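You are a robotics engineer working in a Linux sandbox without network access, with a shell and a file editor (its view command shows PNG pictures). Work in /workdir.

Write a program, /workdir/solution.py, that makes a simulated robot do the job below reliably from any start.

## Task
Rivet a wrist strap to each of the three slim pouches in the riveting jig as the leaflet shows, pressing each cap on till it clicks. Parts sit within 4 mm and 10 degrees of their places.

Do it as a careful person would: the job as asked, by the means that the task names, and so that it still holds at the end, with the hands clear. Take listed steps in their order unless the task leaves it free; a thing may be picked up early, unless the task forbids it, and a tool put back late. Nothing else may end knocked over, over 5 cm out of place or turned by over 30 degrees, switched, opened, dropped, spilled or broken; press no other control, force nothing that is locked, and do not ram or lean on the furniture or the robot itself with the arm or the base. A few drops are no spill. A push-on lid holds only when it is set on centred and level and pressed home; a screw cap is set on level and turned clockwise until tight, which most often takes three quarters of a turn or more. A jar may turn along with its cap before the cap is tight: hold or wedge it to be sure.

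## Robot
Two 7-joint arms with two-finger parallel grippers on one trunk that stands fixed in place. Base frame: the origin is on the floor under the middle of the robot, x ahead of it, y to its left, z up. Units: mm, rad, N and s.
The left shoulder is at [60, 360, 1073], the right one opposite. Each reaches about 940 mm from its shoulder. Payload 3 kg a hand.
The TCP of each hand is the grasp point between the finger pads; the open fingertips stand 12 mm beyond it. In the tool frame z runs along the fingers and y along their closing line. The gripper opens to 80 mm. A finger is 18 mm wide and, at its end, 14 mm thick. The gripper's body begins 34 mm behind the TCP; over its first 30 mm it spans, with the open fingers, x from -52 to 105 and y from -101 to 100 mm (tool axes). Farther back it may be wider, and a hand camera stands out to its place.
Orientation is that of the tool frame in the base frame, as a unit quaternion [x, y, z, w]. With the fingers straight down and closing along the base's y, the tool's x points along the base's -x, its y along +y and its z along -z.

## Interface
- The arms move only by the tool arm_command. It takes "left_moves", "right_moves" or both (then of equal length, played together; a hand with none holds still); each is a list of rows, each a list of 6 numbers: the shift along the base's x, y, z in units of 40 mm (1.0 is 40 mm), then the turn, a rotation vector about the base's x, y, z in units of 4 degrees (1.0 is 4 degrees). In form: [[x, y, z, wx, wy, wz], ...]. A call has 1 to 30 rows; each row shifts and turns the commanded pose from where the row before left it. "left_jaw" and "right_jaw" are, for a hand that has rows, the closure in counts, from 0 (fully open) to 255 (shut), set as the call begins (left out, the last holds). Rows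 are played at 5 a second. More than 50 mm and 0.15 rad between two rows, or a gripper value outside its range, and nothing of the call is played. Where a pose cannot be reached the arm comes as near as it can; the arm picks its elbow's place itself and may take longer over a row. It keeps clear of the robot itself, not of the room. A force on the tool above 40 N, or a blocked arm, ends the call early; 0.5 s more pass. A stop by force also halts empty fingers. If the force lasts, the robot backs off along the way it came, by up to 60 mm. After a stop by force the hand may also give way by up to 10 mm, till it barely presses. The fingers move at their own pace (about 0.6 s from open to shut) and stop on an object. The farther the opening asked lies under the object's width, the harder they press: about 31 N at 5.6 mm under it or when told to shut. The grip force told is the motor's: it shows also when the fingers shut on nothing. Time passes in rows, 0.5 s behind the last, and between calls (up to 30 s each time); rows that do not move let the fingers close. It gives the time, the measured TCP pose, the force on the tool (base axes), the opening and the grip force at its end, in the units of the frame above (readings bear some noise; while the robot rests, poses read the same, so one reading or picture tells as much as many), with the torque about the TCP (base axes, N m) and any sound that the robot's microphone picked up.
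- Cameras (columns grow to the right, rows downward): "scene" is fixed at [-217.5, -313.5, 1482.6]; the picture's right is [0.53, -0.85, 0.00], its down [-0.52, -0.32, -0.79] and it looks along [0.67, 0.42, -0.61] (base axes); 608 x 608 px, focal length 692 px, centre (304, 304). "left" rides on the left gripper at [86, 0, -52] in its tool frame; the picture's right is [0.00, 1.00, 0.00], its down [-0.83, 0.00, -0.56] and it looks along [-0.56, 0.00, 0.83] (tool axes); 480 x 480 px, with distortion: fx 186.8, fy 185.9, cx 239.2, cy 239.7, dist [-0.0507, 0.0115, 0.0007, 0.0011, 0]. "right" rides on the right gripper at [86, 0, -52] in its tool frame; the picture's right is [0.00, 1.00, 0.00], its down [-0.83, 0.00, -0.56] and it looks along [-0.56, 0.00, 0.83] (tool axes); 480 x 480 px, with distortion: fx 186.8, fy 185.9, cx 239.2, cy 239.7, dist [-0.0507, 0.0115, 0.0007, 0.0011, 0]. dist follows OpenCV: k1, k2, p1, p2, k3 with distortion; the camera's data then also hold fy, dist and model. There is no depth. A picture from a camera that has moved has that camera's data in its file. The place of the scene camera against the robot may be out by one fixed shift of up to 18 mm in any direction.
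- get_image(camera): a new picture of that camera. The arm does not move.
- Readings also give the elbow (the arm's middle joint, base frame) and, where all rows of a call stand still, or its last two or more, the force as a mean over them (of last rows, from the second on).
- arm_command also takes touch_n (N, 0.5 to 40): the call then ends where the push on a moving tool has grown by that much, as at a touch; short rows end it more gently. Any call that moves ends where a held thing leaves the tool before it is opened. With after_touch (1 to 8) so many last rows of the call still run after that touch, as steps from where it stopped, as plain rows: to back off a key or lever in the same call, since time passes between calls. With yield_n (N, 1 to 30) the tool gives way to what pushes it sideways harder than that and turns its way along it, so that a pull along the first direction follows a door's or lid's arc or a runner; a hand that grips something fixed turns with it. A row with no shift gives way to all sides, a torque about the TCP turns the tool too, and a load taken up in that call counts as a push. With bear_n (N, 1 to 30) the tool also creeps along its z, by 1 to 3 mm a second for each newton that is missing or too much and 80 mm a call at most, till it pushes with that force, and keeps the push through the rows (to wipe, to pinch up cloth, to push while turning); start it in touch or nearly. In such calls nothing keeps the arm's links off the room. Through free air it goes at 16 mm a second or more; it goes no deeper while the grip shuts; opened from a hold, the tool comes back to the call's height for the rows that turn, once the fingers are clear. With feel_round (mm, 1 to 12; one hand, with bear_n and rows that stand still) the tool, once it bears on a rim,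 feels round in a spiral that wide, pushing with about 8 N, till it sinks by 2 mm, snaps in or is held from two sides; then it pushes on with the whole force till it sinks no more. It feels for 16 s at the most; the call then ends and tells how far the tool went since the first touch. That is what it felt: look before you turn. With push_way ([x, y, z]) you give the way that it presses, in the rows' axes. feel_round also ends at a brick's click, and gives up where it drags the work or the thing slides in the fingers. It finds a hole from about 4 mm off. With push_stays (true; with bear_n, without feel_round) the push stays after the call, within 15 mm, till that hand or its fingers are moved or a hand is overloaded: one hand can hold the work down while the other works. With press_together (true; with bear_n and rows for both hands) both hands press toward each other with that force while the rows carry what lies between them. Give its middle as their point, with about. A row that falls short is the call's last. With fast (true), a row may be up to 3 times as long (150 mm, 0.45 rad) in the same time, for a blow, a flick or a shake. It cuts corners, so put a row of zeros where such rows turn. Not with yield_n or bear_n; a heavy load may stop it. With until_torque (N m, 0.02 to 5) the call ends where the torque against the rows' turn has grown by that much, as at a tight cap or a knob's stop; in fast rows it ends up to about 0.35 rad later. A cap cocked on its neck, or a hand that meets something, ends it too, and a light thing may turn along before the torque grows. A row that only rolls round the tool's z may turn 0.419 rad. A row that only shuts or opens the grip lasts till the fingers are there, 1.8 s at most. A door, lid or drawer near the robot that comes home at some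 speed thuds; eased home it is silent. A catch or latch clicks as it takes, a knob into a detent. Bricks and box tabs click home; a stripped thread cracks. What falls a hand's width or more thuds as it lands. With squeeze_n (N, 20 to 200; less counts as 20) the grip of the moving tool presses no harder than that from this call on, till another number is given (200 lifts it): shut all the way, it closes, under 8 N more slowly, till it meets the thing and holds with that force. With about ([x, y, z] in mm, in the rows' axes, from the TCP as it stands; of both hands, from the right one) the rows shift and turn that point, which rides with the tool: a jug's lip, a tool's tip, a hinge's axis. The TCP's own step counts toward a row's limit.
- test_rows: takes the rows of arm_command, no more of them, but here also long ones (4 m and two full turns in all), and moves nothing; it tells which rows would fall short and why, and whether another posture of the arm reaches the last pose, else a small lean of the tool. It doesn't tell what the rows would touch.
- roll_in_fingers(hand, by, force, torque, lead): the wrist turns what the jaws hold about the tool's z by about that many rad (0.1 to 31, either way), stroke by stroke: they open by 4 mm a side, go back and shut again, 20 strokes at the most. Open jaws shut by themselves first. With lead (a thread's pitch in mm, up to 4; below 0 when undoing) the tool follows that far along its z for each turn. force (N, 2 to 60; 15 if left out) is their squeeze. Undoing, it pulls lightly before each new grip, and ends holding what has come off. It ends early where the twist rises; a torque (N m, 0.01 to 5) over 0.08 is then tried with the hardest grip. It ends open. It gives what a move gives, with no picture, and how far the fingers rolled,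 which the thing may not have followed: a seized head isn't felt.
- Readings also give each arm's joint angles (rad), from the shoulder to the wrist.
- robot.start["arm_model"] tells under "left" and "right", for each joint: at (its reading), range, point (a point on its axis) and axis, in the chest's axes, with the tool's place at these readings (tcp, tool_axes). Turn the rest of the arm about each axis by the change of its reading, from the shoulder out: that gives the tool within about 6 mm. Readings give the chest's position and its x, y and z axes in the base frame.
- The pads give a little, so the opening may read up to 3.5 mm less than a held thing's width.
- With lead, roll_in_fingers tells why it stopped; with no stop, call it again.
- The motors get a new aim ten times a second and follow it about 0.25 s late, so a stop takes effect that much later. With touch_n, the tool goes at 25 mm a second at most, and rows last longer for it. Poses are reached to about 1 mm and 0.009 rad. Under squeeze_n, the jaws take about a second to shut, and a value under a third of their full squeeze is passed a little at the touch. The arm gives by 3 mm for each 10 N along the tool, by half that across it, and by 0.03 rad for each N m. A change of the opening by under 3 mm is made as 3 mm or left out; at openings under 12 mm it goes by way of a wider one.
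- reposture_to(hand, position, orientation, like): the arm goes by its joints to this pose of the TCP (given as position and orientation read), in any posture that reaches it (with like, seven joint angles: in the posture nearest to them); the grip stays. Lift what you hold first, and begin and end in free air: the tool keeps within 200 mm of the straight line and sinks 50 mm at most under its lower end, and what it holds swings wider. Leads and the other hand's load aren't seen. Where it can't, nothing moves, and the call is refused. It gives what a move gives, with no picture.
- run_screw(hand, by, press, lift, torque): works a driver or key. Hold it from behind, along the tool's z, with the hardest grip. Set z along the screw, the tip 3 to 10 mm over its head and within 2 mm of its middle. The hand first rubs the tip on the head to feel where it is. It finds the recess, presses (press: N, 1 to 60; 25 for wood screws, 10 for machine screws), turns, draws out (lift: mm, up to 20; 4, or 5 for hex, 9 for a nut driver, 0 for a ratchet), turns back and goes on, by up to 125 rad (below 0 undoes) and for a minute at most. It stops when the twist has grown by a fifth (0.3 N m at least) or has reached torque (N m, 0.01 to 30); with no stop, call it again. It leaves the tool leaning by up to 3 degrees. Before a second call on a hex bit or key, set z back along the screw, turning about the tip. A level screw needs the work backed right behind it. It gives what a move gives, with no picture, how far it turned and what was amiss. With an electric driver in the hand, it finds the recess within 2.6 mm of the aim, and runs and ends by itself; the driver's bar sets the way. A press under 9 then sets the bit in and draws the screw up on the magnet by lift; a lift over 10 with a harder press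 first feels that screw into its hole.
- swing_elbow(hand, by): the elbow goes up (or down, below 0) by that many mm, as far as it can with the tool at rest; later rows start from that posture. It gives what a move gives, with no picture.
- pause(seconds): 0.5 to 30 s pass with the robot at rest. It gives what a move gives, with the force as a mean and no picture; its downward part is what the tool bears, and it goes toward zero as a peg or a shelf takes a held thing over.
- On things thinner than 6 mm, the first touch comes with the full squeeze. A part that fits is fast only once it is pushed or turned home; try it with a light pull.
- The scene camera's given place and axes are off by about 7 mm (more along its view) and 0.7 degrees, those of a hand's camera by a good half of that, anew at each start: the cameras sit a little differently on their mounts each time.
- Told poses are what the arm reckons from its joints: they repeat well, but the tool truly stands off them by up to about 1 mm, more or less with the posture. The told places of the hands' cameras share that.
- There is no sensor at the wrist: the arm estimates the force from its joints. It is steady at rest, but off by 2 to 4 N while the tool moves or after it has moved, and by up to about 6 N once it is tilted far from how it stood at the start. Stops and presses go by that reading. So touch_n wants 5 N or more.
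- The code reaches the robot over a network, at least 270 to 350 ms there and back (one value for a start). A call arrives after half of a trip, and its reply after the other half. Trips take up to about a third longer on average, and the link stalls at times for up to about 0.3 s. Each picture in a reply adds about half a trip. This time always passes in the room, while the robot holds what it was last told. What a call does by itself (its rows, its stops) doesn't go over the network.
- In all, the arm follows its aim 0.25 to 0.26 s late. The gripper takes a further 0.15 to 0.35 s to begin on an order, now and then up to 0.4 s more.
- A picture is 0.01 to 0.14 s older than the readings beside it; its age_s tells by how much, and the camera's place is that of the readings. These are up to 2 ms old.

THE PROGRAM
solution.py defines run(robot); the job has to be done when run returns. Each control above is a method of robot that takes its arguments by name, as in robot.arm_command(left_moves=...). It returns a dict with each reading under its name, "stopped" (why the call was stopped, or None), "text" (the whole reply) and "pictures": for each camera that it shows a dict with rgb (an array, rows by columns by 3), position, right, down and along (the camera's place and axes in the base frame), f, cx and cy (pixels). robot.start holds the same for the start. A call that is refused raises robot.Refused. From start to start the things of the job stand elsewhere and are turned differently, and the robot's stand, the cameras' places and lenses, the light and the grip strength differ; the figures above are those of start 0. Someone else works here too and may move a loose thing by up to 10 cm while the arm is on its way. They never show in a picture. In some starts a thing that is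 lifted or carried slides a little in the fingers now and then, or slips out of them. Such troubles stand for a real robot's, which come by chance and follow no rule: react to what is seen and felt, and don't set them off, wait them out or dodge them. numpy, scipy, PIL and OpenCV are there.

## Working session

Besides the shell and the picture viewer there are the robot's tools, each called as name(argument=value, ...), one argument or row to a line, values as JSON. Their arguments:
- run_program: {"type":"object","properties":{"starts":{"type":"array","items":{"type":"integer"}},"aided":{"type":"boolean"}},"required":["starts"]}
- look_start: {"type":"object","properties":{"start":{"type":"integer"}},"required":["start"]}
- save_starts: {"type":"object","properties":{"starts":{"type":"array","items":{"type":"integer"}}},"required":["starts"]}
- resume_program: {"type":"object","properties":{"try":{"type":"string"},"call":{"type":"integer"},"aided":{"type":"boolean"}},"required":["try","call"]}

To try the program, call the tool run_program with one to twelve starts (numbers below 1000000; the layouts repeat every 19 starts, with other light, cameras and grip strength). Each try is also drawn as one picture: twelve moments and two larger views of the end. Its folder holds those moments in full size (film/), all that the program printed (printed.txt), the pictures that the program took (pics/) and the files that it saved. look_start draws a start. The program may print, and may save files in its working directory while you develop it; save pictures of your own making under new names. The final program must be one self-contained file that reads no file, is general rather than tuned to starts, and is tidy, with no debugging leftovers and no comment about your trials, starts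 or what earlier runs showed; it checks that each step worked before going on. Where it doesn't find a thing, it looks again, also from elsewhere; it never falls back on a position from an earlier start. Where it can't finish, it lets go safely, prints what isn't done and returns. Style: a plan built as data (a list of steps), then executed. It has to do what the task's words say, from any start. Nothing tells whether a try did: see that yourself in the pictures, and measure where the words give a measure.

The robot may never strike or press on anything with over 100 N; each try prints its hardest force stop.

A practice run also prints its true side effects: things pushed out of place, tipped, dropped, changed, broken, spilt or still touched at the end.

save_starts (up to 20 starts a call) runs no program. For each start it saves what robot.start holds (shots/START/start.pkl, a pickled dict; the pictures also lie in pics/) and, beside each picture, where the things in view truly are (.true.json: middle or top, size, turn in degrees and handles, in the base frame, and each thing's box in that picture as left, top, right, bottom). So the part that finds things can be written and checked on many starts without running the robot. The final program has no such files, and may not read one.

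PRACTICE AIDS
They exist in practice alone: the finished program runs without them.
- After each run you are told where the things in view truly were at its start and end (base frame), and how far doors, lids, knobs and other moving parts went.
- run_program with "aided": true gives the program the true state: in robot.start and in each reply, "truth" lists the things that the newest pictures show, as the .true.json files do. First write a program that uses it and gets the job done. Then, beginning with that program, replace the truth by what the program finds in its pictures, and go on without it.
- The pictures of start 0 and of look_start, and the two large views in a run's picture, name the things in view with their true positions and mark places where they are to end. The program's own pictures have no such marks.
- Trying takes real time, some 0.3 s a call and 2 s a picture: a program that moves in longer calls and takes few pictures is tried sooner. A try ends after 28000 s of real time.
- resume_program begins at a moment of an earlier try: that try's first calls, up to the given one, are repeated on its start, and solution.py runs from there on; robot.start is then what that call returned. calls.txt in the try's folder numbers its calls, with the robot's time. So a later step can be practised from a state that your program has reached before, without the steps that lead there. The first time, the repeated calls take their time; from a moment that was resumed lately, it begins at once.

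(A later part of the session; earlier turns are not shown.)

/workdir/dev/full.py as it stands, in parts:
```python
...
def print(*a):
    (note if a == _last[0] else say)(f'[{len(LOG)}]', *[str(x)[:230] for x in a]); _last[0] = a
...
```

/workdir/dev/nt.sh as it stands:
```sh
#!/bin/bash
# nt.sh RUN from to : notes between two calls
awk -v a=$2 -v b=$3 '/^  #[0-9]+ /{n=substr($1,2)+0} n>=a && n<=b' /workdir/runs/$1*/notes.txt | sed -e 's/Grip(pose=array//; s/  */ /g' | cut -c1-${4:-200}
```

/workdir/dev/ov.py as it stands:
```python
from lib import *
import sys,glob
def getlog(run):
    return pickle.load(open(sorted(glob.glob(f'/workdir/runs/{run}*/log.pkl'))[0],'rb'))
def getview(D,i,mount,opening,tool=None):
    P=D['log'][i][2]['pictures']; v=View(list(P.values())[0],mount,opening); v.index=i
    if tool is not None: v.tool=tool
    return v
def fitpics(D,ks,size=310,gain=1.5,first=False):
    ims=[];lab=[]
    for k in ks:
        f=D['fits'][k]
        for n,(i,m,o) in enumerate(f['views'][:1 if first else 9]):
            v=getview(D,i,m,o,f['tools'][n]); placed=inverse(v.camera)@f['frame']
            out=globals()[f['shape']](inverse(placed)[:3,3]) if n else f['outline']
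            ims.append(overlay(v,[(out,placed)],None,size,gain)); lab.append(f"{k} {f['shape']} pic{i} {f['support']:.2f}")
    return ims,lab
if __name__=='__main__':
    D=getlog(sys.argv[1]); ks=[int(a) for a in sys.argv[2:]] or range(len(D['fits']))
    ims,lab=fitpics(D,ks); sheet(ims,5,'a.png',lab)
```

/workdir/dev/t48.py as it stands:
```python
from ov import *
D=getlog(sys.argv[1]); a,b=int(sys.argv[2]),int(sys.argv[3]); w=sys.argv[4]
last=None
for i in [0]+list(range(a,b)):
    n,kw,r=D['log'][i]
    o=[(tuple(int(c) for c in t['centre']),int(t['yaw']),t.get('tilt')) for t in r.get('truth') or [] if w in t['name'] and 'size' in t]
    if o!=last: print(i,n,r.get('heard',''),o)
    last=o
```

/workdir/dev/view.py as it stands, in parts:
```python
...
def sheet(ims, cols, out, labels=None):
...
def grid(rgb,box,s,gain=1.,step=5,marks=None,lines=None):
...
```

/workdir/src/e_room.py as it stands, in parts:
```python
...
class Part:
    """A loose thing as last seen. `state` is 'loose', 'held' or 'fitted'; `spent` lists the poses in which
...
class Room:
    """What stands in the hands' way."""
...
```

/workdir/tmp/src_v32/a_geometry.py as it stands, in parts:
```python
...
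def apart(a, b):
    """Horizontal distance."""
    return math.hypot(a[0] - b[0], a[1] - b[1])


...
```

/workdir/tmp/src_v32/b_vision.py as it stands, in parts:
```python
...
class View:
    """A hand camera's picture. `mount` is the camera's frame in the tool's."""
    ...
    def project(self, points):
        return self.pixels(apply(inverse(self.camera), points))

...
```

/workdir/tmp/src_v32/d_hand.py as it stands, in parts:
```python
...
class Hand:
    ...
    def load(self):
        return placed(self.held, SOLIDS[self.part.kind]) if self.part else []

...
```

View /workdir/tmp/a.png

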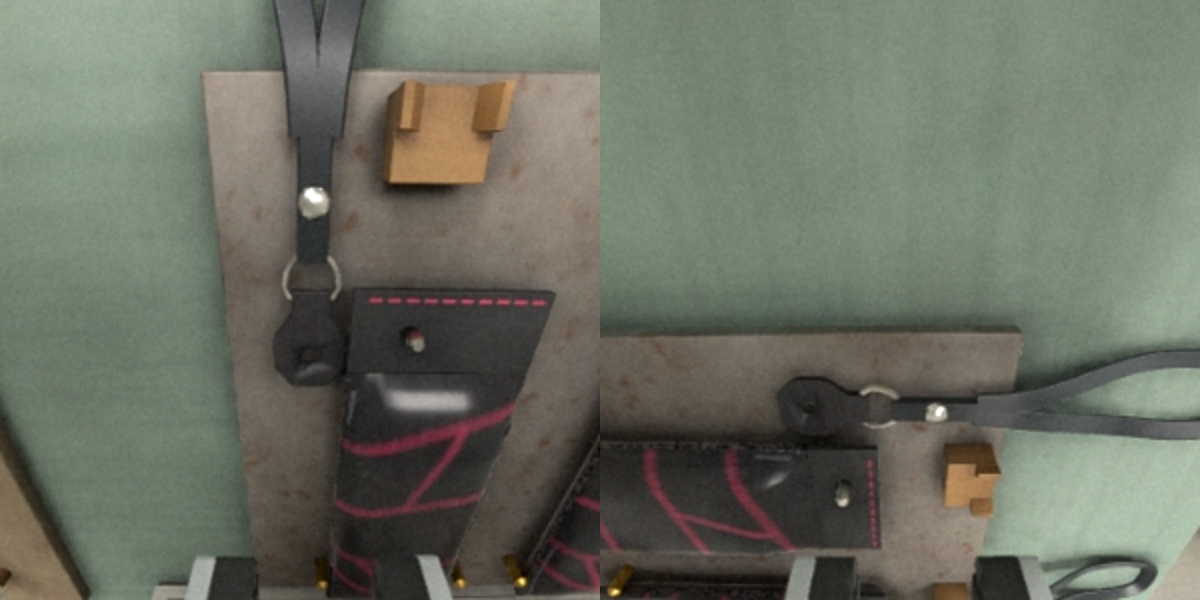

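```bash
cd /workdir; f(){ dev/nt.sh $1 $2 $3 170 | grep -v '^ #' | grep -v '^ fit' | uniq -c | head -${4:-14}; echo; }; f 032_start76 195 308; grep -h '^\[' runs/032_start81/notes.txt | head -12 | cut -c1-150; f 032_start91 218 337; f 032_start88 125 245 30; cd dev; python t48.py 032_start91 215 340 pouch | cut -c1-170
```

```text
      1 [196] lay a pouch over the right post: the pouch slipped out of the fingers
      1 == lay a pouch over the right post (call 196)
      1 sweep [470.85 334.77 740.31] -1.8772208054129003 (array([469.21, 284.79, 794.31, -1.88, 0. ]), array([471.67, 359.75, 794.31, -1.88, 0. ]))
      1 sweep [445.83 342.21 740.31] -5.8772208054129 (array([440.71, 292.48, 794.31, -5.88, 0. ]), array([448.39, 367.08, 794.31, -5.88, 0. ]))
      1 examined pouch [450.66 424.72 740.31] -> [508.47 436.31 748.57] -178 5 0.3979611445300104
      1 examined pouch [448.15 427.22 740.31] -> [386.95 413.54 734.89] 3 9 0.4341900654318638
      1 sweep [445.67 417.21 740.31] 2.1227791945870993 (array([447.53, 367.25, 794.31, 2.12, 0. ]), array([444.75, 442.2 , 794.31, 2.12, 0. ]))
      1 examined pouch [448.15 427.22 740.31] -> [387.29 413.63 736.04] 3 7 0.41426533915840014
      1 [308] lay a pouch over the right post: no pouch can be got at
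      1 == lay a pouch over the right post (call 308)

[198] INJECTED pouch [478.0, 218.0, 788.0] [([485.0, 218.0, 765.0], -179.0, 6)]
[199] lay a pouch over the left post: the pouch slipped out of the fingers
[249] lay a pouch over the middle post: a pouch was no longer where it had been
[270] INJECTED pouch [466.0, 215.0, 795.0] [([483.0, 220.0, 761.0], 180.0, 0)]
[271] lay a pouch over the middle post: the pouch slipped out of the fingers
[444] lay a pouch over the right post: no pouch can be got at
[496] lay a pouch over the right post: no pouch can be got at
[496] lay a pouch over the right post: no pouch can be got at
[505] INJECTED tab [432.0, -56.0, 814.0] [([412.0, -87.0, 745.0], 179.0, 5)]
[506] lay a strap tab over the left post: the tab slipped out of the fingers
[526] INJECTED tab [420.0, 150.0, 816.0] [([401.0, 114.0, 771.0], -180.0, 9)]
[527] lay a strap tab over the left post: the tab slipped out of the fingers
      1 [219] lay a pouch over the right post: the pouch slipped out of the fingers
      1 == lay a pouch over the right post (call 219)
      1 examined pouch [483.3 162.75 740.13] -> [544.7 170.49 759.36] 173 11 0.4940999857720588
      1 sweep [485.6 222.76 740.13] -1.806800285040148 (array([484.02, 172.78, 794.13, -1.81, 0. ]), array([486.39, 247.74, 794.13, -1.81, 0. ]))
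      1 examined pouch [483.3 162.75 740.13] -> [548. 173.56 755.4 ] 176 8 0.3819489022506401
      1 sweep [483.09 225.25 740.13] -5.806800285040148 (array([478.03, 175.5 , 794.13, -5.81, 0. ]), array([485.62, 250.12, 794.13, -5.81, 0. ]))
      1 examined pouch [483.3 162.75 740.13] -> [553.5 175.4 751.78] 177 7 0.3923874156562889
      1 sweep [483.09 225.25 740.13] -1.806800285040148 (array([481.51, 175.27, 794.13, -1.81, 0. ]), array([483.88, 250.23, 794.13, -1.81, 0. ]))
      1 examined pouch [485.8 162.76 740.13] -> [550.31 173.65 754.64] 176 8 0.37616259263247614
      1 [337] lay a pouch over the right post: no pouch can be got at
      1 == lay a pouch over the right post (call 337)

      1 [126] lay a pouch over the middle post: the pouch slipped out of the fingers
      1 == lay a pouch over the middle post (call 126)
      1 examined pouch [622.26 716.35 740.06] -> [562.62 679.3 763.35] 42 178 0.42489132899716237
      1 examined pouch [552.61 655.95 740.06] -> [584.23 699.81 738.53] -138 1 0.3882857339986724
      1 examined pouch [624.73 721.37 740.06] -> [578.67 664.41 739.86] 42 1 0.3691417027309911
      1 examined pouch [555.08 660.96 740.06] -> [583.82 699.04 739.04] -138 1 0.397985615415097
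      1 sweep [556.86 353.47 740.06] 2.3325332241201684 (array([558.9 , 303.51, 794.06, 2.33, 0. ]), array([555.85, 378.45, 794.06, 2.33, 0. ]))
      1 examined pouch [622.26 716.35 740.06] -> [557.08 675.51 762.95] 42 177 0.44740107527858625
      1 examined pouch [552.61 655.95 740.06] -> [584.2 699.63 738.87] -138 1 0.3759388860905249
      1 grip pouch [553.13 641.86 740.06] left ([586.83, 686.69, 755.06, 41.81, 0. ]), opening=68, width=46.5, grade=0)
      1 height pouch 19.6 off [ 0.98 -0.12] left
      1 height pouch 20.8 off [-0.33 0.6 ] left
      1 height pouch 20.3 off [-0.73 -1.1 ] left
      1 height pouch 20.1 off [ 0.67 -0.3 ] left
      1 height pouch 20.6 off [-0.44 0.44] left
      1 height pouch 20.3 off [ 0.34 -0.9 ] left
      1 height pouch 19.9 off [-0.36 1.1 ] left
      1 height pouch 20.9 off [-0.36 -1.6 ] left
      1 height pouch 20.5 off [1.04 0.2 ] left
      1 height pouch 20.7 off [-1.46 0.6 ] left
      1 [245] lay a pouch over the middle post: the pouch does not go into its place
      1 == lay a pouch over the middle post (call 245)

0 start  [((352, 403, 751), 10, 0), ((571, 466, 751), -10, 0), ((537, 564, 751), -177, 0)]
215 arm_command  [((482, 270, 761), 180, 0), ((483, 175, 761), 180, 0), ((480, 289, 791), -180, 1)]
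216 arm_command  [((482, 270, 761), 180, 0), ((483, 175, 761), 180, 0), ((485, 229, 774), -177, 16)]
217 arm_command  [((483, 272, 761), 179, 0), ((482, 168, 767), 174, 15), ((485, 225, 774), 180, 14)]
232 arm_command  [((483, 273, 761), -179, 1), ((482, 167, 767), 173, 17), ((485, 229, 772), -175, 13)]
233 arm_command  [((483, 273, 761), -180, 0), ((482, 167, 767), 173, 17), ((485, 229, 773), -176, 15)]
276 arm_command  [((483, 273, 761), -180, 0), ((482, 167, 767), 173, 17), ((486, 229, 772), -176, 15)]
277 arm_command  [((483, 273, 761), -180, 0), ((482, 167, 767), 173, 17), ((486, 229, 773), -176, 16)]
324 arm_command  [((483, 273, 761), -179, 1), ((483, 167, 767), 174, 19), ((486, 229, 772), -175, 15)]
325 arm_command  [((483, 273, 761), -180, 0), ((483, 167, 767), 174, 18), ((486, 228, 772), -175, 14)]
```

```bash
cd /workdir; f(){ dev/nt.sh $1 $2 $3 150 | grep -v '^ #' | grep -v '^ fit' | grep -v '^height\|^==' | head -${4:-12}; echo; }; f 032_start108 302 460 14; f 032_start85 434 600 14; f 032_start86 554 742 8; f 032_start89 523 552; f 032_start92 560 700 12; cd dev; python t48.py 032_start108 302 645 'rivet cap' | cut -c1-130 | tail -12
```

```text
[303] set a cap on the middle post: the cap slipped out of the fingers
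examined cap [444.3 67.54 750.03] -> [443.86 64.39 759.59] 0 5 0.0
examined cap [518.28 -74.71 750.03] -> [518.65 -72.7 752.31] 0 3 0.9933333333333333
grip cap [518.65 -72.7 750.03] right ([518.65, -72.7 , 762.83, 70. , 0. ]), opening=26, width=11.7, grade=0)
[431] set a cap on the middle post: the cap does not go into its place
examined cap [365.67 215.45 740.03] -> [362.17 214. 742.12] -40 1 0.0
examined cap [362.8 214.27 740.03] -> [362.08 214.26 742.29] 0 1 0.0

[435] set a cap on the middle post: the cap slipped out of the fingers
examined cap [545.1 56.38 750.13] -> [543.43 55.95 752.6 ] 0 1 1.0
grip cap [543.43 55.95 750.13] left ([540.99, 58.86, 764.31, -50. , -15. ]), opening=26, width=11.7, grade=1)
[452] set a cap on the middle post: the fingers met something beside the cap
slide cap [545.69 53.37 750.13] (array([545.69, 53.37, 769.13, 0.2 , 0. ]), array([-0.05, 15. , 0. , 0. , 0. ]))
examined cap [545.63 68.37 750.13] -> [544.71 67.94 752.28] 0 2 0.9930555555555555
grip cap [544.71 67.94 750.13] left ([544.71, 67.94, 762.93, 0. , 0. ]), opening=26, width=11.7, grade=0)
[575] set a cap on the right post: the cap does not go into its place
examined cap [468.05 -36.07 740.13] -> [463.79 -36.25 742.24] 0 2 0.0
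examined cap [464.4 -35.38 740.13] -> [463.66 -36.24 742.41] 0 2 0.0

[555] set a cap on the right post: the cap slipped out of the fingers
examined cap [505.68 -22.37 740.63] -> [505.43 -22.84 742.66] 0 1 0.0
examined cap [670.61 -3.74 740.63] -> [665.91 -8.16 743.46] 0 1 0.0
examined cap [553.34 66.31 772.63] -> [550.61 64.63 767.91] 0 9 0.0
examined cap [507.18 -22.36 740.63] -> [505.35 -22.6 742.75] 0 2 0.0
examined cap [552.63 253.81 772.63] -> [554.19 248.93 760.97] 0 2 0.0
examined cap [534.67 243.24 750.63] -> [530.99 247.85 742.92] 0 5 0.0
examined cap [552.87 190.81 772.63] -> [547.78 192.96 767.06] 0 2 0.0

[524] set a cap on the left post: the cap slipped out of the fingers
examined cap [445.29 -0.34 750.11] -> [443.34 -1.7 752.57] 0 1 0.9933333333333333
grip cap [443.34 -1.7 750.11] right ([443.34, -1.7 , 762.91, 10. , 0. ]), opening=26, width=11.7, grade=0)
[542] set a cap on the left post: the fingers met something beside the cap
grip cap [445.5 -1.44 750.11] right ([445.5 , -1.44, 762.91, 0. , 0. ]), opening=26, width=11.7, grade=0)
[551] INJECTED cap [446.0, -2.0, 817.0] [([371.0, 18.0, 744.0], -53.0, 0)]
[552] set a cap on the left post: the cap slipped out of the fingers

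[561] set a cap on the right post: the cap slipped out of the fingers
examined cap [422.15 -44.18 749.09] -> [424.42 -45.3 747.76] 0 6 0.5494556253106068
examined cap [454.76 113.4 772.09] -> [449.64 111.76 761.52] 0 4 0.0
examined cap [462.53 3.92 749.09] -> [465.2 4.92 745. ] 0 4 0.0
examined cap [468.65 -45.57 749.09] -> [470.94 -44.48 745.25] 0 2 0.0
examined cap [545.96 235.12 772.09] -> [543.73 229.12 764.47] 0 15 0.0
examined cap [420.64 -41.19 749.09] -> [424.33 -45.31 748.26] 0 5 0.5075858724642313
examined cap [462.53 3.92 749.09] -> [464.87 4.09 743.22] 0 4 0.0
examined cap [468.65 -45.57 749.09] -> [471. -44.88 743.28] 0 4 0.0
examined cap [454.75 117.9 772.09] -> [449.46 111.71 760.4 ] 0 3 0.0
examined cap [478.95 648.96 762.09] -> [475.75 646.11 750.96] 0 2 0.0
examined cap [454.45 239.4 772.09] -> [451. 232.59 760.64] 0 3 0.0

551 arm_command  [((470, 160, 770), -138, 0), ((362, 214, 744), 96, 180), ((471, 65, 777), -90, 0)]
552 arm_command  [((470, 160, 770), -138, 0), ((362, 214, 744), 96, 180), ((471, 66, 771), -90, 0)]
553 arm_command  [((470, 160, 770), -138, 0), ((362, 214, 744), 96, 180), ((471, 66, 772), -89, 0)]
558 arm_command  [((470, 160, 770), -138, 0), ((362, 214, 744), 96, 180), ((471, 66, 771), -89, 1)]
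559 arm_command  [((470, 160, 770), -138, 0), ((362, 214, 744), 96, 180), ((471, 66, 771), -89, 2)]
560 arm_command  [((470, 160, 770), -138, 0), ((362, 214, 744), 96, 180), ((471, 66, 771), -89, 1)]
561 arm_command  [((470, 160, 770), -138, 0), ((362, 214, 744), 96, 180), ((471, 66, 771), -89, 2)]
562 arm_command  [((470, 160, 770), -138, 0), ((362, 214, 744), 96, 180), ((471, 67, 771), -89, 3)]
563 arm_command  [((470, 160, 770), -138, 0), ((362, 214, 744), 96, 180), ((472, 67, 771), -89, 4)]
565 arm_command  [((470, 160, 770), -138, 0), ((362, 214, 744), 96, 180), ((472, 67, 771), -89, 5)]
566 arm_command snap [((470, 160, 770), -138, 0), ((362, 214, 744), 96, 180), ((471, 66, 770), -89, 4)]
567 arm_command  [((470, 160, 770), -138, 0), ((362, 214, 744), 96, 180), ((470, 65, 770), -89, 0)]
```

```bash
cd /workdir/dev; cat mkcaps2.py | head -40; ls ../tmp/drops | grep cap | tr '\n' ' '; cat > t86.py <<'E'
from ov import *
import os
# collect all close examinations of caps with the truth
out=[]
for run in sorted(glob.glob('/workdir/runs/032_*')):
    D=pickle.load(open(run+'/log.pkl','rb'))
    for k,f in enumerate(D['fits']):
        if f['shape']!='dome_shape': continue
        i=f['views'][-1][0]; T=[t for j,_,_ in f['views'] for t in D['log'][j][2].get('truth') or [] if 'rivet cap' in t['name'] and 'size' in t]
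        t=min(T,key=lambda t:apart(t['centre'],f['frame'][:3,3]),default=None)
        if t and apart(t['centre'],f['frame'][:3,3])>9: t=None
        out.append(dict(name=f"{run.split('start')[1]}_{i}",truth=t,guess=f['guess'],frame=f['frame'],pics=[(list(D['log'][j][2]['pictures'].values())[0],m,o,tl) for (j,m,o),tl in zip(f['views'],f['tools'])],
          room=[r for r in D['rooms'] if r['call']<=i][-1]))
pickle.dump(out,open('/workdir/tmp/caps32.pkl','wb'))
print(len(out),[(o['name'],o['truth']['tilt'],len(o['pics'])) for o in out if o['truth']])
E
python t86.py
```

```text
from ov import *
import re
out=[]
for d in sorted(glob.glob('/workdir/runs/028*')+glob.glob('/workdir/runs/029_start108')+glob.glob('/workdir/runs/03*')):
    D=pickle.load(open(d+'/log.pkl','rb')); L=D['log']; last=None; n=0
    for l in open(d+'/notes.txt'):
        m=re.match(r'  fit(\d+) dome_shape',l)
        if m: last=int(m[1])
        m=re.match(r'examined cap \[(.*?)\] -> \[(.*?)\] (\S+) (\S+) (\S+)',l)
        if m and last is not None:
            f=D['fits'][last]; last=None
            guess=np.array(m[1].split(),float); pos=np.array(m[2].split(),float); sup=float(m[5])
            caps=[t for i,_,_ in f['views'] for t in L[i][2].get('truth') or [] if 'cap' in t['name'] and 'size' in t]
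            t=min(caps,key=lambda t:apart(t['centre'],pos),default=None)
            true=t if t and apart(t['centre'],pos)<12 else None
            if any(apart(o['guess'],guess)<3 and o['run']==d[-12:] for o in out): continue
            R=[r for r in D['rooms'] if r['call']<=f['views'][0][0]][-1]
            out.append(dict(run=d[-12:],guess=guess,pos=pos,lean=int(m[4]),sup=sup,true=true,room=R,pics=[(list(L[i][2]['pictures'].values())[0],mt,o,tl) for (i,mt,o),tl in zip(f['views'],f['tools'])]))
pickle.dump(out,open('/workdir/tmp/caps2.pkl','wb'))
print(len(out),sum(o['true'] is not None for o in out))
sel=[o for o in out if o['sup']>0.5 and not o['true']]+[o for o in out if o['true']][:14]
ims=[];lab=[]
for o in sel:
    for p,m,op,t in o['pics'][:2]:
        v=View(p,m,op); v.tool=t; u=v.project(o['pos']+(0,0,3)); r=22
        import view as V
        ims.append(V.grid(v.rgb,(int(u[0]-r),int(u[1]-r),int(u[0]+r),int(u[1]+r)),3,1.3,0,[])); lab.append(f"{out.index(o) if 0 else [k for k,q in enumerate(out) if q is o][0]} {'T' if o['true'] else 'F'} {o['sup']:.2f} {o['lean']}")
sheet(ims,10,'a.png',lab)
cap_83_739.pkl cap_83_764.pkl cap_84_294.pkl cap_84_315.pkl cap_87_1612.pkl cap_87_1636.pkl cap_89_1105.pkl cap_89_1179.pkl cap_90_873.pkl 188 [('101_371', 0, 3), ('104_394', 0, 3), ('104_407', 0, 3), ('104_431', 0, 3), ('108_256', 0, 3), ('108_322', 180, 3), ('108_443', 180, 3), ('108_460', 180, 3), ('108_508', 180, 3), ('108_604', 180, 3), ('108_689', 180, 3), ('83_472', 30, 3), ('83_499', 180, 3), ('83_523', 180, 3), ('83_544', 180, 3), ('83_632', 153, 3), ('83_649', 180, 3), ('83_663', 180, 3), ('83_698', 180, 3), ('85_389', 0, 3), ('85_424', 0, 3), ('85_448', 180, 3), ('85_466', 180, 3), ('85_586', 180, 3), ('85_601', 180, 3), ('85_645', 180, 3), ('85_739', 180, 3),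 ('85_812', 180, 3), ('86_285', 0, 3), ('86_404', 0, 3), ('86_569', 180, 3), ('86_615', 180, 3), ('86_697', 180, 3), ('88_490', 23, 3), ('88_502', 22, 3), ('88_514', 23, 3), ('88_592', 0, 3), ('88_706', 0, 3), ('88_818', 24, 3), ('88_906', 24, 3), ('88_919', 12, 3), ('89_538', 180, 3), ('89_565', 0, 3), ('91_439', 8, 3), ('91_495', 0, 3), ('91_508', 0, 3), ('91_521', 0, 3), ('91_644', 0, 3), ('91_703', 0, 3), ('91_737', 0, 3), ('91_941', 0, 3), ('92_576', 90, 3), ('92_636', 90, 3)]
```

```bash
cd /workdir/dev; cat > cl.py <<'E'
from ov import *
import view as V
def caps():
    C=pickle.load(open('/workdir/tmp/caps32.pkl','rb'))
    for o in C:
        o['views']=[]
        for p,m,op,t in o['pics']:
            v=View(p,m,op); v.tool=t; o['views'].append(v)
        R=o['room']; room=Room(R['jig']); room.board=R['board']
        for k,f,s in R['parts']:
            p=Part(k,f); p.state=s; room.parts.append(p)
        o['roomo']=room
    return C
E
cat > t87.py <<'E'
from cl import *
C={o['name']:o for o in caps()}
ims=[];lab=[]
for n in '108_322 108_443 85_448 86_569 83_499 89_538 83_632 92_576 101_371 104_394 108_256 85_389 88_490 91_439 91_495 91_703'.split():
    o=C[n]
    for v in o['views']:
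        u=v.project(np.array(o['truth']['centre'],float)); r=21
        ims.append(V.grid(v.rgb,(int(u[0]-r),int(u[1]-r),int(u[0]+r),int(u[1]+r)),3.3,1.3,0,[])); lab.append(f"{n} {o['truth']['tilt']}")
sheet(ims,9,'a.png',lab)
E
python t87.py
```

```text
bash: 12549 Killed                     python t87.py
```

View /workdir/tmp/a.png

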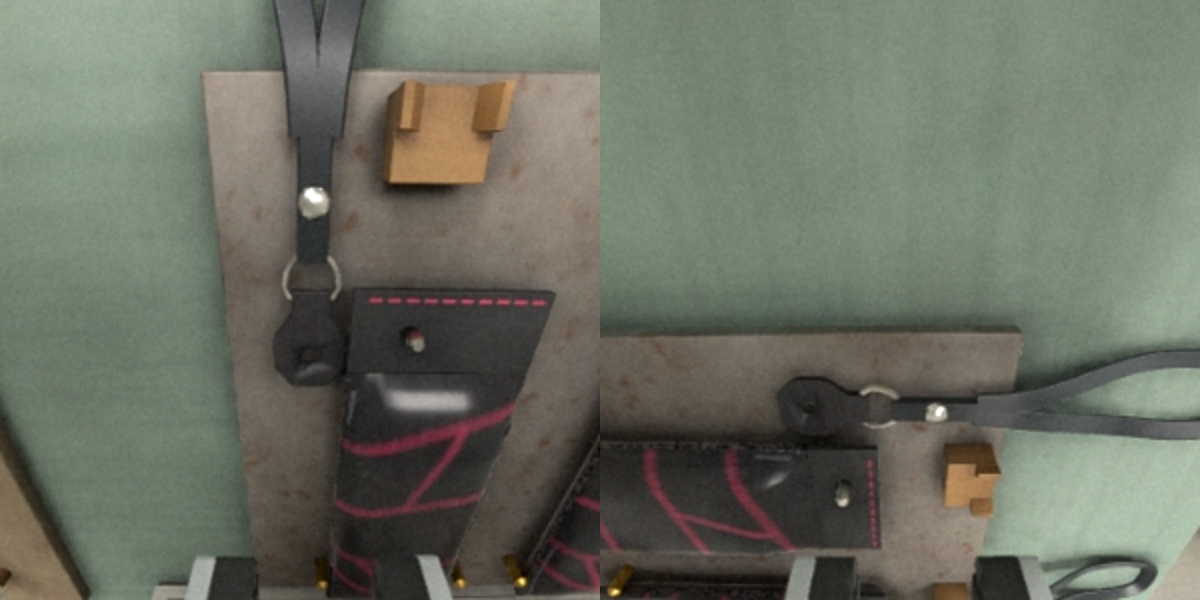

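```bash
cd /workdir/dev; cat > cl.py <<'E'
from ov import *
import view as V
def caps(names=None):
    C=pickle.load(open('/workdir/tmp/caps32.pkl','rb'))
    for o in ([next(o for o in C if o['name']==n) for n in names] if names else C):
        o=dict(o,views=[])
        for p,m,op,t in o['pics']:
            v=View(p,m,op); v.tool=t; o['views'].append(v)
        R=o['room']; room=Room(R['jig']); room.board=R['board']
        for k,f,s in R['parts']:
            p=Part(k,f); p.state=s; room.parts.append(p)
        o['roomo']=room
        yield o
E
cat > t87.py <<'E'
from cl import *
ims=[];lab=[]
for o in caps('108_322 108_443 85_448 86_569 83_499 89_538 83_632 92_576 101_371 104_394 108_256 85_389 88_490 91_439 91_495'.split()):
    for v in o['views']:
        u=v.project(np.array(o['truth']['centre'],float)); r=21
        ims.append(V.grid(v.rgb,(int(u[0]-r),int(u[1]-r),int(u[0]+r),int(u[1]+r)),3.3,1.3,0,[])); lab.append(f"{o['name']} {o['truth']['tilt']}")
sheet(ims,9,'a.png',lab)
E
python t87.py
```

```text
(no output)
```

View /workdir/tmp/a.png

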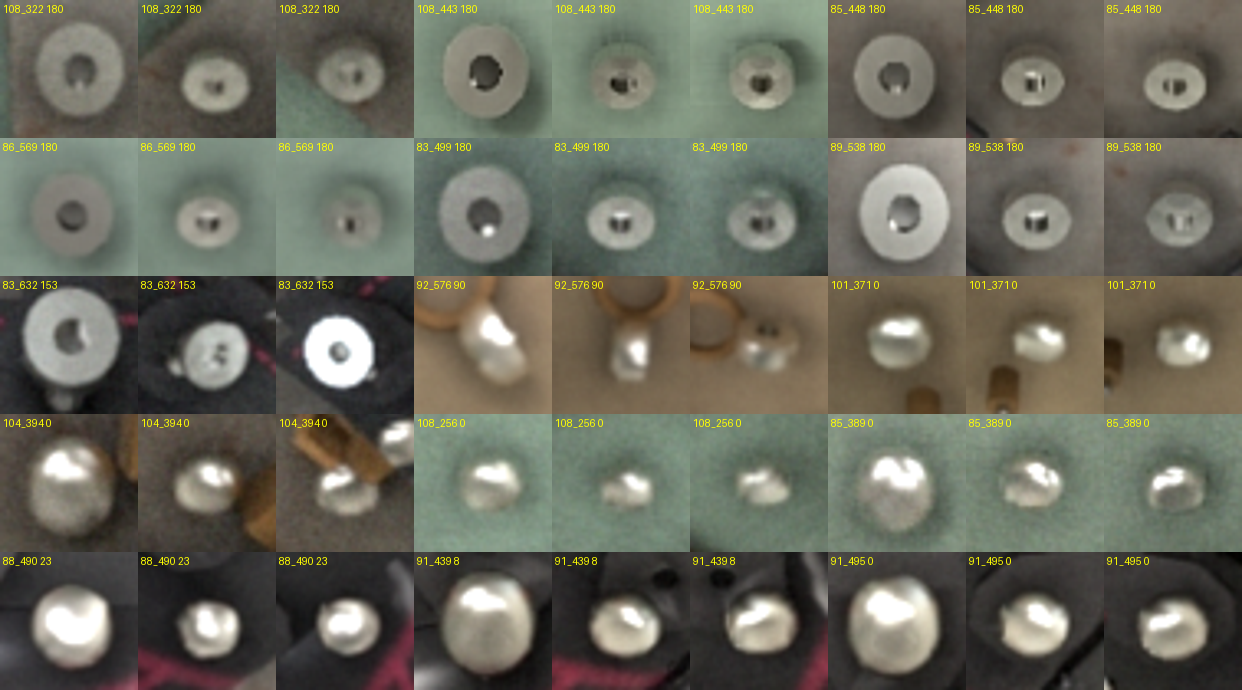

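```bash
cd /workdir && wc -l src/*.py && cat dev/mk.sh && cat src/a_geometry.py src/b_vision.py
```

```text
   92 src/a_geometry.py
  269 src/b_vision.py
  176 src/c_shapes.py
  182 src/d_hand.py
  234 src/e_room.py
  291 src/f_finding.py
  209 src/g_grips.py
  501 src/h_job.py
   55 src/y_plan.py
 2009 total
#!/bin/bash
cd /workdir; cat src/[a-y]_*.py dev/rec.py "$@" > solution.py; python -m py_compile solution.py && wc -l solution.py
"""Rivet a wrist strap to each of three pouches in the riveting jig.

The leaflet's order is kept: posts into the anvils, pouches over the posts,
strap tabs over the posts, caps pressed on. Every part is found and measured
by fitting its outline to the hand cameras' pictures. Lengths are in mm and
angles in degrees.
"""
import copy
import itertools
import math
from collections import Counter, namedtuple

import cv2
import numpy as np
from scipy.spatial.transform import Rotation


# ---------------------------------------------------------------- geometry

def frame(position=(0, 0, 0), axes=None):
    result = np.eye(4)
    result[:3, 3] = position
    if axes is not None:
        result[:3, :3] = axes
    return result


def turn(*vector):
    """Rotation matrix of a rotation vector."""
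    return cv2.Rodrigues(np.radians(np.array(vector, float)))[0]


def level(x, y, z, yaw=0.0):
    return frame((x, y, z), turn(0, 0, yaw))


def nudge(six):
    """Frame of a small shift and rotation vector."""
    return frame(six[:3], turn(*six[3:6]))


def inverse(f):
    return frame(-f[:3, :3].T @ f[:3, 3], f[:3, :3].T)


def apply(f, points):
    return np.asarray(points, float) @ f[:3, :3].T + f[:3, 3]


def unit(v):
    return v / np.maximum(np.linalg.norm(v, axis=-1, keepdims=True), 1e-9)


def wrap(angle):
    return (angle + 180.0) % 360.0 - 180.0


def heading(v):
    return math.degrees(math.atan2(v[1], v[0]))


def yaw_of(f):
    return heading(f[:3, 0])


def lean_of(f):
    """Angle of the frame's z axis from the vertical."""
    return math.degrees(math.acos(np.clip(f[2, 2], -1, 1)))


def apart(a, b):
    """Horizontal distance."""
    return math.hypot(a[0] - b[0], a[1] - b[1])


def span(low, high, step):
    return np.linspace(low, high, int(round((high - low) / step)) + 1)


def corners(low, high):
    return np.array(list(itertools.product(*zip(low, high))), float)


FINGERS_DOWN = np.diag([-1.0, 1.0, -1.0])


def tool_frame(pose):
    """Frame of a pose (x, y, z, yaw, tilt). At yaw 0 the camera is on the
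    robot's side of the hand; a positive tilt raises the camera."""
    return frame(pose[:3], turn(0, 0, pose[3]) @ FINGERS_DOWN @ turn(0, pose[4], 0))


# ---------------------------------------------------------------- pictures

NOMINAL_MOUNT = frame((86.3, 0, -52.0), turn(0, -34.2, 0) @ turn(0, 0, 90))
FINGERTIP = 12.0
FINGER_HULLS = (
    [(x, y, z) for y in (-0.3, 14.6) for x, z in ((9.3, 9.9), (4, 12.3), (-6, 12.3), (-9.3, 8), (-9.3, -6), (9.3, -6))],
    [(x, y, z) for x in (-10.5, 10.5) for y, z in ((7.5, -5), (17, -5), (14, -40), (34, -28))],
)
HAND_BODY = (11.0, 0.0, -34.0)
BLUR = 1.1


class View:
    """A hand camera's picture. `mount` is the camera's frame in the tool's."""

    def __init__(self, picture, mount, opening):
        u, _, vt = np.linalg.svd(np.stack([picture['right'], picture['down'], picture['along']], 1))
        self.tool = frame(picture['position'], u @ vt) @ inverse(NOMINAL_MOUNT)
        self.mount = mount
        self.opening = opening
        self.focal = np.array([picture['f'], picture.get('fy', picture['f'])], float)
        self.centre = np.array([picture['cx'], picture['cy']], float)
        self.dist = [float(d) for d in picture.get('dist', np.zeros(5))]
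        self.rgb = np.asarray(picture['rgb'], np.float32)
        self.smooth, self.blurred = (cv2.GaussianBlur(self.rgb, (0, 0), blur) for blur in (0.7, BLUR))
        self.hidden = self.gripper_mask()

    @property
    def camera(self):
        return self.tool @ self.mount

    def pixels(self, points):
        """Where points in the camera's frame show."""
        depth = np.maximum(points[..., 2], 1.0)
        x, y = np.clip(points[..., 0] / depth, -3, 3), np.clip(points[..., 1] / depth, -3, 3)
        k1, k2, p1, p2, k3 = self.dist
        r = x * x + y * y
        gain = 1 + r * (k1 + r * (k2 + r * k3))
        bent = np.stack([x * gain + 2 * p1 * x * y + p2 * (r + 2 * x * x),
                         y * gain + 2 * p2 * x * y + p1 * (r + 2 * y * y)], -1)
        return bent * self.focal + self.centre

    def project(self, points):
        return self.pixels(apply(inverse(self.camera), points))

    def cover(self, hulls):
        """Mask of the pixels that these convex things take up."""
        mask = np.zeros(self.rgb.shape[:2], np.uint8)
        for hull in hulls:
            seen = apply(inverse(self.camera), hull)
            if (np.hypot(seen[:, 0], seen[:, 1]) < 2.5 * seen[:, 2]).all():
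                cv2.fillConvexPoly(mask, cv2.convexHull(np.round(self.pixels(seen) * 8).astype(np.int32)), 1, shift=3)
        return cv2.dilate(mask, np.ones((3, 3), np.uint8))

    def gripper_mask(self):
        mask = self.cover(apply(self.tool, (np.array(hull) + (0, self.opening / 2, 0)) * (1, side, 1))
                          for hull in FINGER_HULLS for side in (1, -1))
        mask[int(self.project(apply(self.tool, HAND_BODY))[1]) - 7:] = 1
        return mask

    def without(self, solid):
        """The same view with the boxes of a solid left out of it."""
        view = copy.copy(self)
        view.hidden = self.hidden | self.cover(apply(middle, corners(-half, half)) for middle, half in solid)
        return view

    def shows(self, uv, past_gripper=True):
        rows, columns = self.hidden.shape
        inside = (uv[..., 0] > 3) & (uv[..., 0] < columns - 4) & (uv[..., 1] > 3) & (uv[..., 1] < rows - 4)
        if not past_gripper:
            return inside
        u = np.clip(np.round(uv[..., 0]), 0, columns - 1).astype(int)
        v = np.clip(np.round(uv[..., 1]), 0, rows - 1).astype(int)
        return inside & (self.hidden[v, u] == 0)


def sample(image, uv, method=cv2.INTER_LINEAR):
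    uv = uv.astype(np.float32)
    return cv2.remap(image, uv[..., 0], uv[..., 1], method, borderMode=cv2.BORDER_REPLICATE)


# ---------------------------------------------------------------- outlines
# An outline is an array with a row for each point on a thing's edges: the
# point, the edge's direction and the kind of step in colour. Seen from the
# camera, the thing lies to the left of the direction.

DARKER, ANY, BRIGHTER = -1, 0, 1


def line(a, b, kind, step=1.5):
    a, b = np.array(a, float), np.array(b, float)
    count = max(1, int(round(np.linalg.norm(b - a) / step)))
    points = a + (np.arange(count)[:, None] + 0.5) / count * (b - a)
    return np.c_[points, np.tile(unit(b - a), (count, 1)), np.full(count, kind)]


def polyline(points, z, kind, step=1.5):
    return np.vstack([line((*a, z), (*b, z), kind, step) for a, b in zip(points, points[1:])])


def circle(centre, radius, kind, count=32):
    angle = (np.arange(count) + 0.5) * 2 * np.pi / count
    out = np.c_[np.cos(angle), np.sin(angle), np.zeros(count)]
    return np.c_[np.array(centre) + radius * out, -out[:, 1], out[:, 0], out[:, 2], np.full(count, kind)]


def facing(outline, eye):
    """For level edges: the cosine between the way out of the thing and the way to the eye."""
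    out = np.c_[outline[:, 4], -outline[:, 3], np.zeros(len(outline))]
    return (out * unit(eye - outline[:, :3])).sum(1)


def mirrored(outline):
    return np.vstack([outline, outline * (1, -1, 1, -1, 1, -1, 1)])


def finger_outline(opening):
    one = np.vstack([
        line((9, 9.45, -4.5), (9, 9.45, 7.5), DARKER, 0.8),
        line((9, 14.3, -4.5), (9, 14.3, 7.0), BRIGHTER, 1.2),
        line((9, 8.0, 9.7), (9, 2.0, 9.7), DARKER, 0.6),
        line((-7, 8.0, -6.05), (7, 8.0, -6.05), DARKER, 1.2),
        line((-9, 1.2, -5.5), (-9, 7.0, -5.5), DARKER, 0.6),
    ])
    one[:, 1] += opening / 2
    return mirrored(one)


# ---------------------------------------------------------------- fitting

Sight = namedtuple('Sight', 'view shape place past_gripper', defaults=(True,))
Sight.__doc__ = """One thing in one picture. place(x) gives the thing's frame in the camera's
for the unknowns x; shape(eye) gives its outline as seen from a point in its own frame."""
Fit = namedtuple('Fit', 'x support')


def trace(view, outline, placed):
    """Pixels of the outline and their outward normals, for one frame or a stack of frames."""
    axes = np.swapaxes(placed[..., :3, :3], -1, -2)
    points = outline[:, :3] @ axes + placed[..., None, :3, 3]
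    uv = view.pixels(points)
    along = unit(view.pixels(points + 0.2 * outline[:, 3:6] @ axes) - uv)
    return uv, np.stack([-along[..., 1], along[..., 0]], -1)


def contrast(inside, outside, kind):
    """Strength of the step between two colours, against their brightness."""
    step = inside - outside
    light = step.mean(-1)
    tint = np.linalg.norm(step - light[..., None], axis=-1)
    return np.where(kind == ANY, np.hypot(light, 1.5 * tint), light * kind)


def find_edges(view, uv, normals, kind, reach):
    """For each point the offset along its normal to the best edge, and the edge's strength."""
    offsets = span(-reach - 0.75, reach + 0.75, 0.25)
    profile = sample(view.smooth, uv[:, None] + offsets[:, None] * normals[:, None], cv2.INTER_CUBIC)
    steps = contrast(profile[:, :-4], profile[:, 4:], kind[:, None])
    offsets = offsets[2:-2]
    middle = steps[:, 1:-1]
    peaks = np.where((middle >= steps[:, :-2]) & (middle >= steps[:, 2:]), middle, 0)
    best = (peaks * np.exp(-0.7 * (offsets[1:-1] / reach) ** 2)).argmax(1)
    rows = np.arange(len(uv))
    a, b, c = (steps[rows, best + k] for k in range(3))
    fine = np.clip(0.5 * (a - c) / np.minimum(a - 2 * b + c, -1e-6), -1, 1)
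    strength = np.maximum(peaks[rows, best], 0) / (profile.mean((1, 2)) + 20)
    return offsets[best + 1] + 0.25 * fine, strength


def fit(sights, start, spread, reaches=(4, 3, 2, 1.5, 1.5)):
    """Move the unknowns till the outlines lie on the pictures' edges. `spread` is how far each
    may be off its start. Also gives for each sight the share of its outline that met an edge."""
    start, spread = np.array(start, float), np.array(spread, float)
    x = start.copy()
    support = []
    for reach in reaches:
        found = []
        for sight in sights:
            placed = sight.place(x)
            outline = sight.shape(inverse(placed)[:3, 3])
            uv, normals = trace(sight.view, outline, placed)
            keep = sight.view.shows(uv, sight.past_gripper)
            if keep.sum() < 6:
                found.append(None)
                continue
            outline, uv, normals = outline[keep], uv[keep], normals[keep]
            offset, strength = find_edges(sight.view, uv, normals, outline[:, 6], reach)
            found.append((outline[:, :3], uv + offset[:, None] * normals, normals, np.clip(strength / 0.05, 0, 1) ** 2,
                          max(keep.sum(), 0.35 * len(keep))))
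        live = [(sight, f) for sight, f in zip(sights, found) if f]
        if not live:
            return Fit(x, [0.0] * len(sights))

        def misses(values):
            return [((s.view.pixels(apply(s.place(values), f[0])) - f[1]) * f[2]).sum(1) for s, f in live]

        miss = np.concatenate(misses(x))
        slope = np.stack([np.concatenate(misses(x + 0.02 * e)) - miss for e in np.eye(len(x))], 1) / 0.02
        trust = np.concatenate([f[3] for _, f in live])
        change = np.zeros(len(x))
        for scale in (reach / 2, reach / 3, reach / 4, reach / 4):
            weight = trust / (1 + ((miss + slope @ change) / scale) ** 2) / 0.5 ** 2
            change = -np.linalg.solve(slope.T @ (weight[:, None] * slope) + np.diag(spread ** -2),
                                      slope.T @ (weight * miss) + (x - start) / spread ** 2)
        x = x + change
        shares = iter(float(f[3] @ (np.abs(m) < 0.7) / f[4]) for m, (_, f) in zip(misses(x), live))
        support = [next(shares) if f else 0.0 for f in found]
    return Fit(x, support)


def scores(view, outline, placed, past_gripper=True):
    """How well the outline lies on edges, from 0 to 1, for each of a stack of frames."""
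    result = []
    for first in range(0, len(placed), 2000):
        uv, normals = trace(view, outline, placed[first:first + 2000])
        inside, outside = sample(view.blurred, uv - BLUR * normals), sample(view.blurred, uv + BLUR * normals)
        step = contrast(inside, outside, outline[:, 6]) / ((inside + outside).mean(-1) / 2 + 20)
        seen = view.shows(uv, past_gripper)
        result.append((np.tanh(step / 0.12) * seen).sum(1) / np.maximum(seen.sum(1), 0.5 * len(outline)))
    return np.concatenate(result)


def shifted(base, shifts):
    """A stack of frames: `base` moved by each shift along the outer axes."""
    stack = np.tile(base, (len(shifts), 1, 1))
    stack[:, :3, 3] += shifts
    return stack


def grid(*ranges):
    return np.array(list(itertools.product(*ranges)), float)


def locate_fingers(view):
    """The camera's frame in the tool's, from the fingers in one picture."""
    outline = finger_outline(view.opening)
    shifts = grid(span(-9.1, 9.1, 0.7), span(-9.1, 9.1, 0.7), span(-13, 19, 1.0))
    placed = shifted(inverse(NOMINAL_MOUNT), -shifts)
    shift = shifts[scores(view, outline, placed, past_gripper=False).argmax()]
    sight = Sight(view, lambda eye: outline, lambda x: inverse(NOMINAL_MOUNT @ nudge(x)), False)
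    return fit([sight], (*shift, 0, 0, 0), (3, 3, 3, 0.3, 0.3, 0.3), (2.5, 2, 1.5, 1.5))


Found = namedtuple('Found', 'frame support')
FIXED = 1e-3
FLAT = (1.5, 1.5, FIXED, FIXED, FIXED, FIXED)
FLAT_TURNING = (1.5, 1.5, FIXED, FIXED, FIXED, 3)


def best_shift(views, shape, guess, shifts):
    """The guess moved by that shift which lays its outline best on the pictures' edges."""
    stack = shifted(guess, shifts)
    total = np.mean([scores(view, shape(apply(inverse(guess), view.camera[:3, 3])), inverse(view.camera) @ stack) for view in views], 0)
    return Found(stack[total.argmax()], float(total.max()))


def locate(views, shape, guess, spread, search=0.0, reaches=(3, 2, 1.5, 1.5)):
    """A thing's frame from its outline, starting at a guess that may be `search` off sideways.
    `spread` says how freely it shifts along and turns about its own axes."""
    if search:
        steps = span(-search, search, 0.75)
        guess = best_shift(views, shape, guess, grid(steps, steps, [0])).frame
    sights = [Sight(view, shape, lambda x, seen=inverse(view.camera) @ guess: seen @ nudge(x)) for view in views]
    result = fit(sights, np.zeros(6), spread, reaches)
    return Found(guess @ nudge(result.x), float(np.mean(result.support)))


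def ranked(candidates):
    return sorted(candidates, key=lambda found: -found.support)
```

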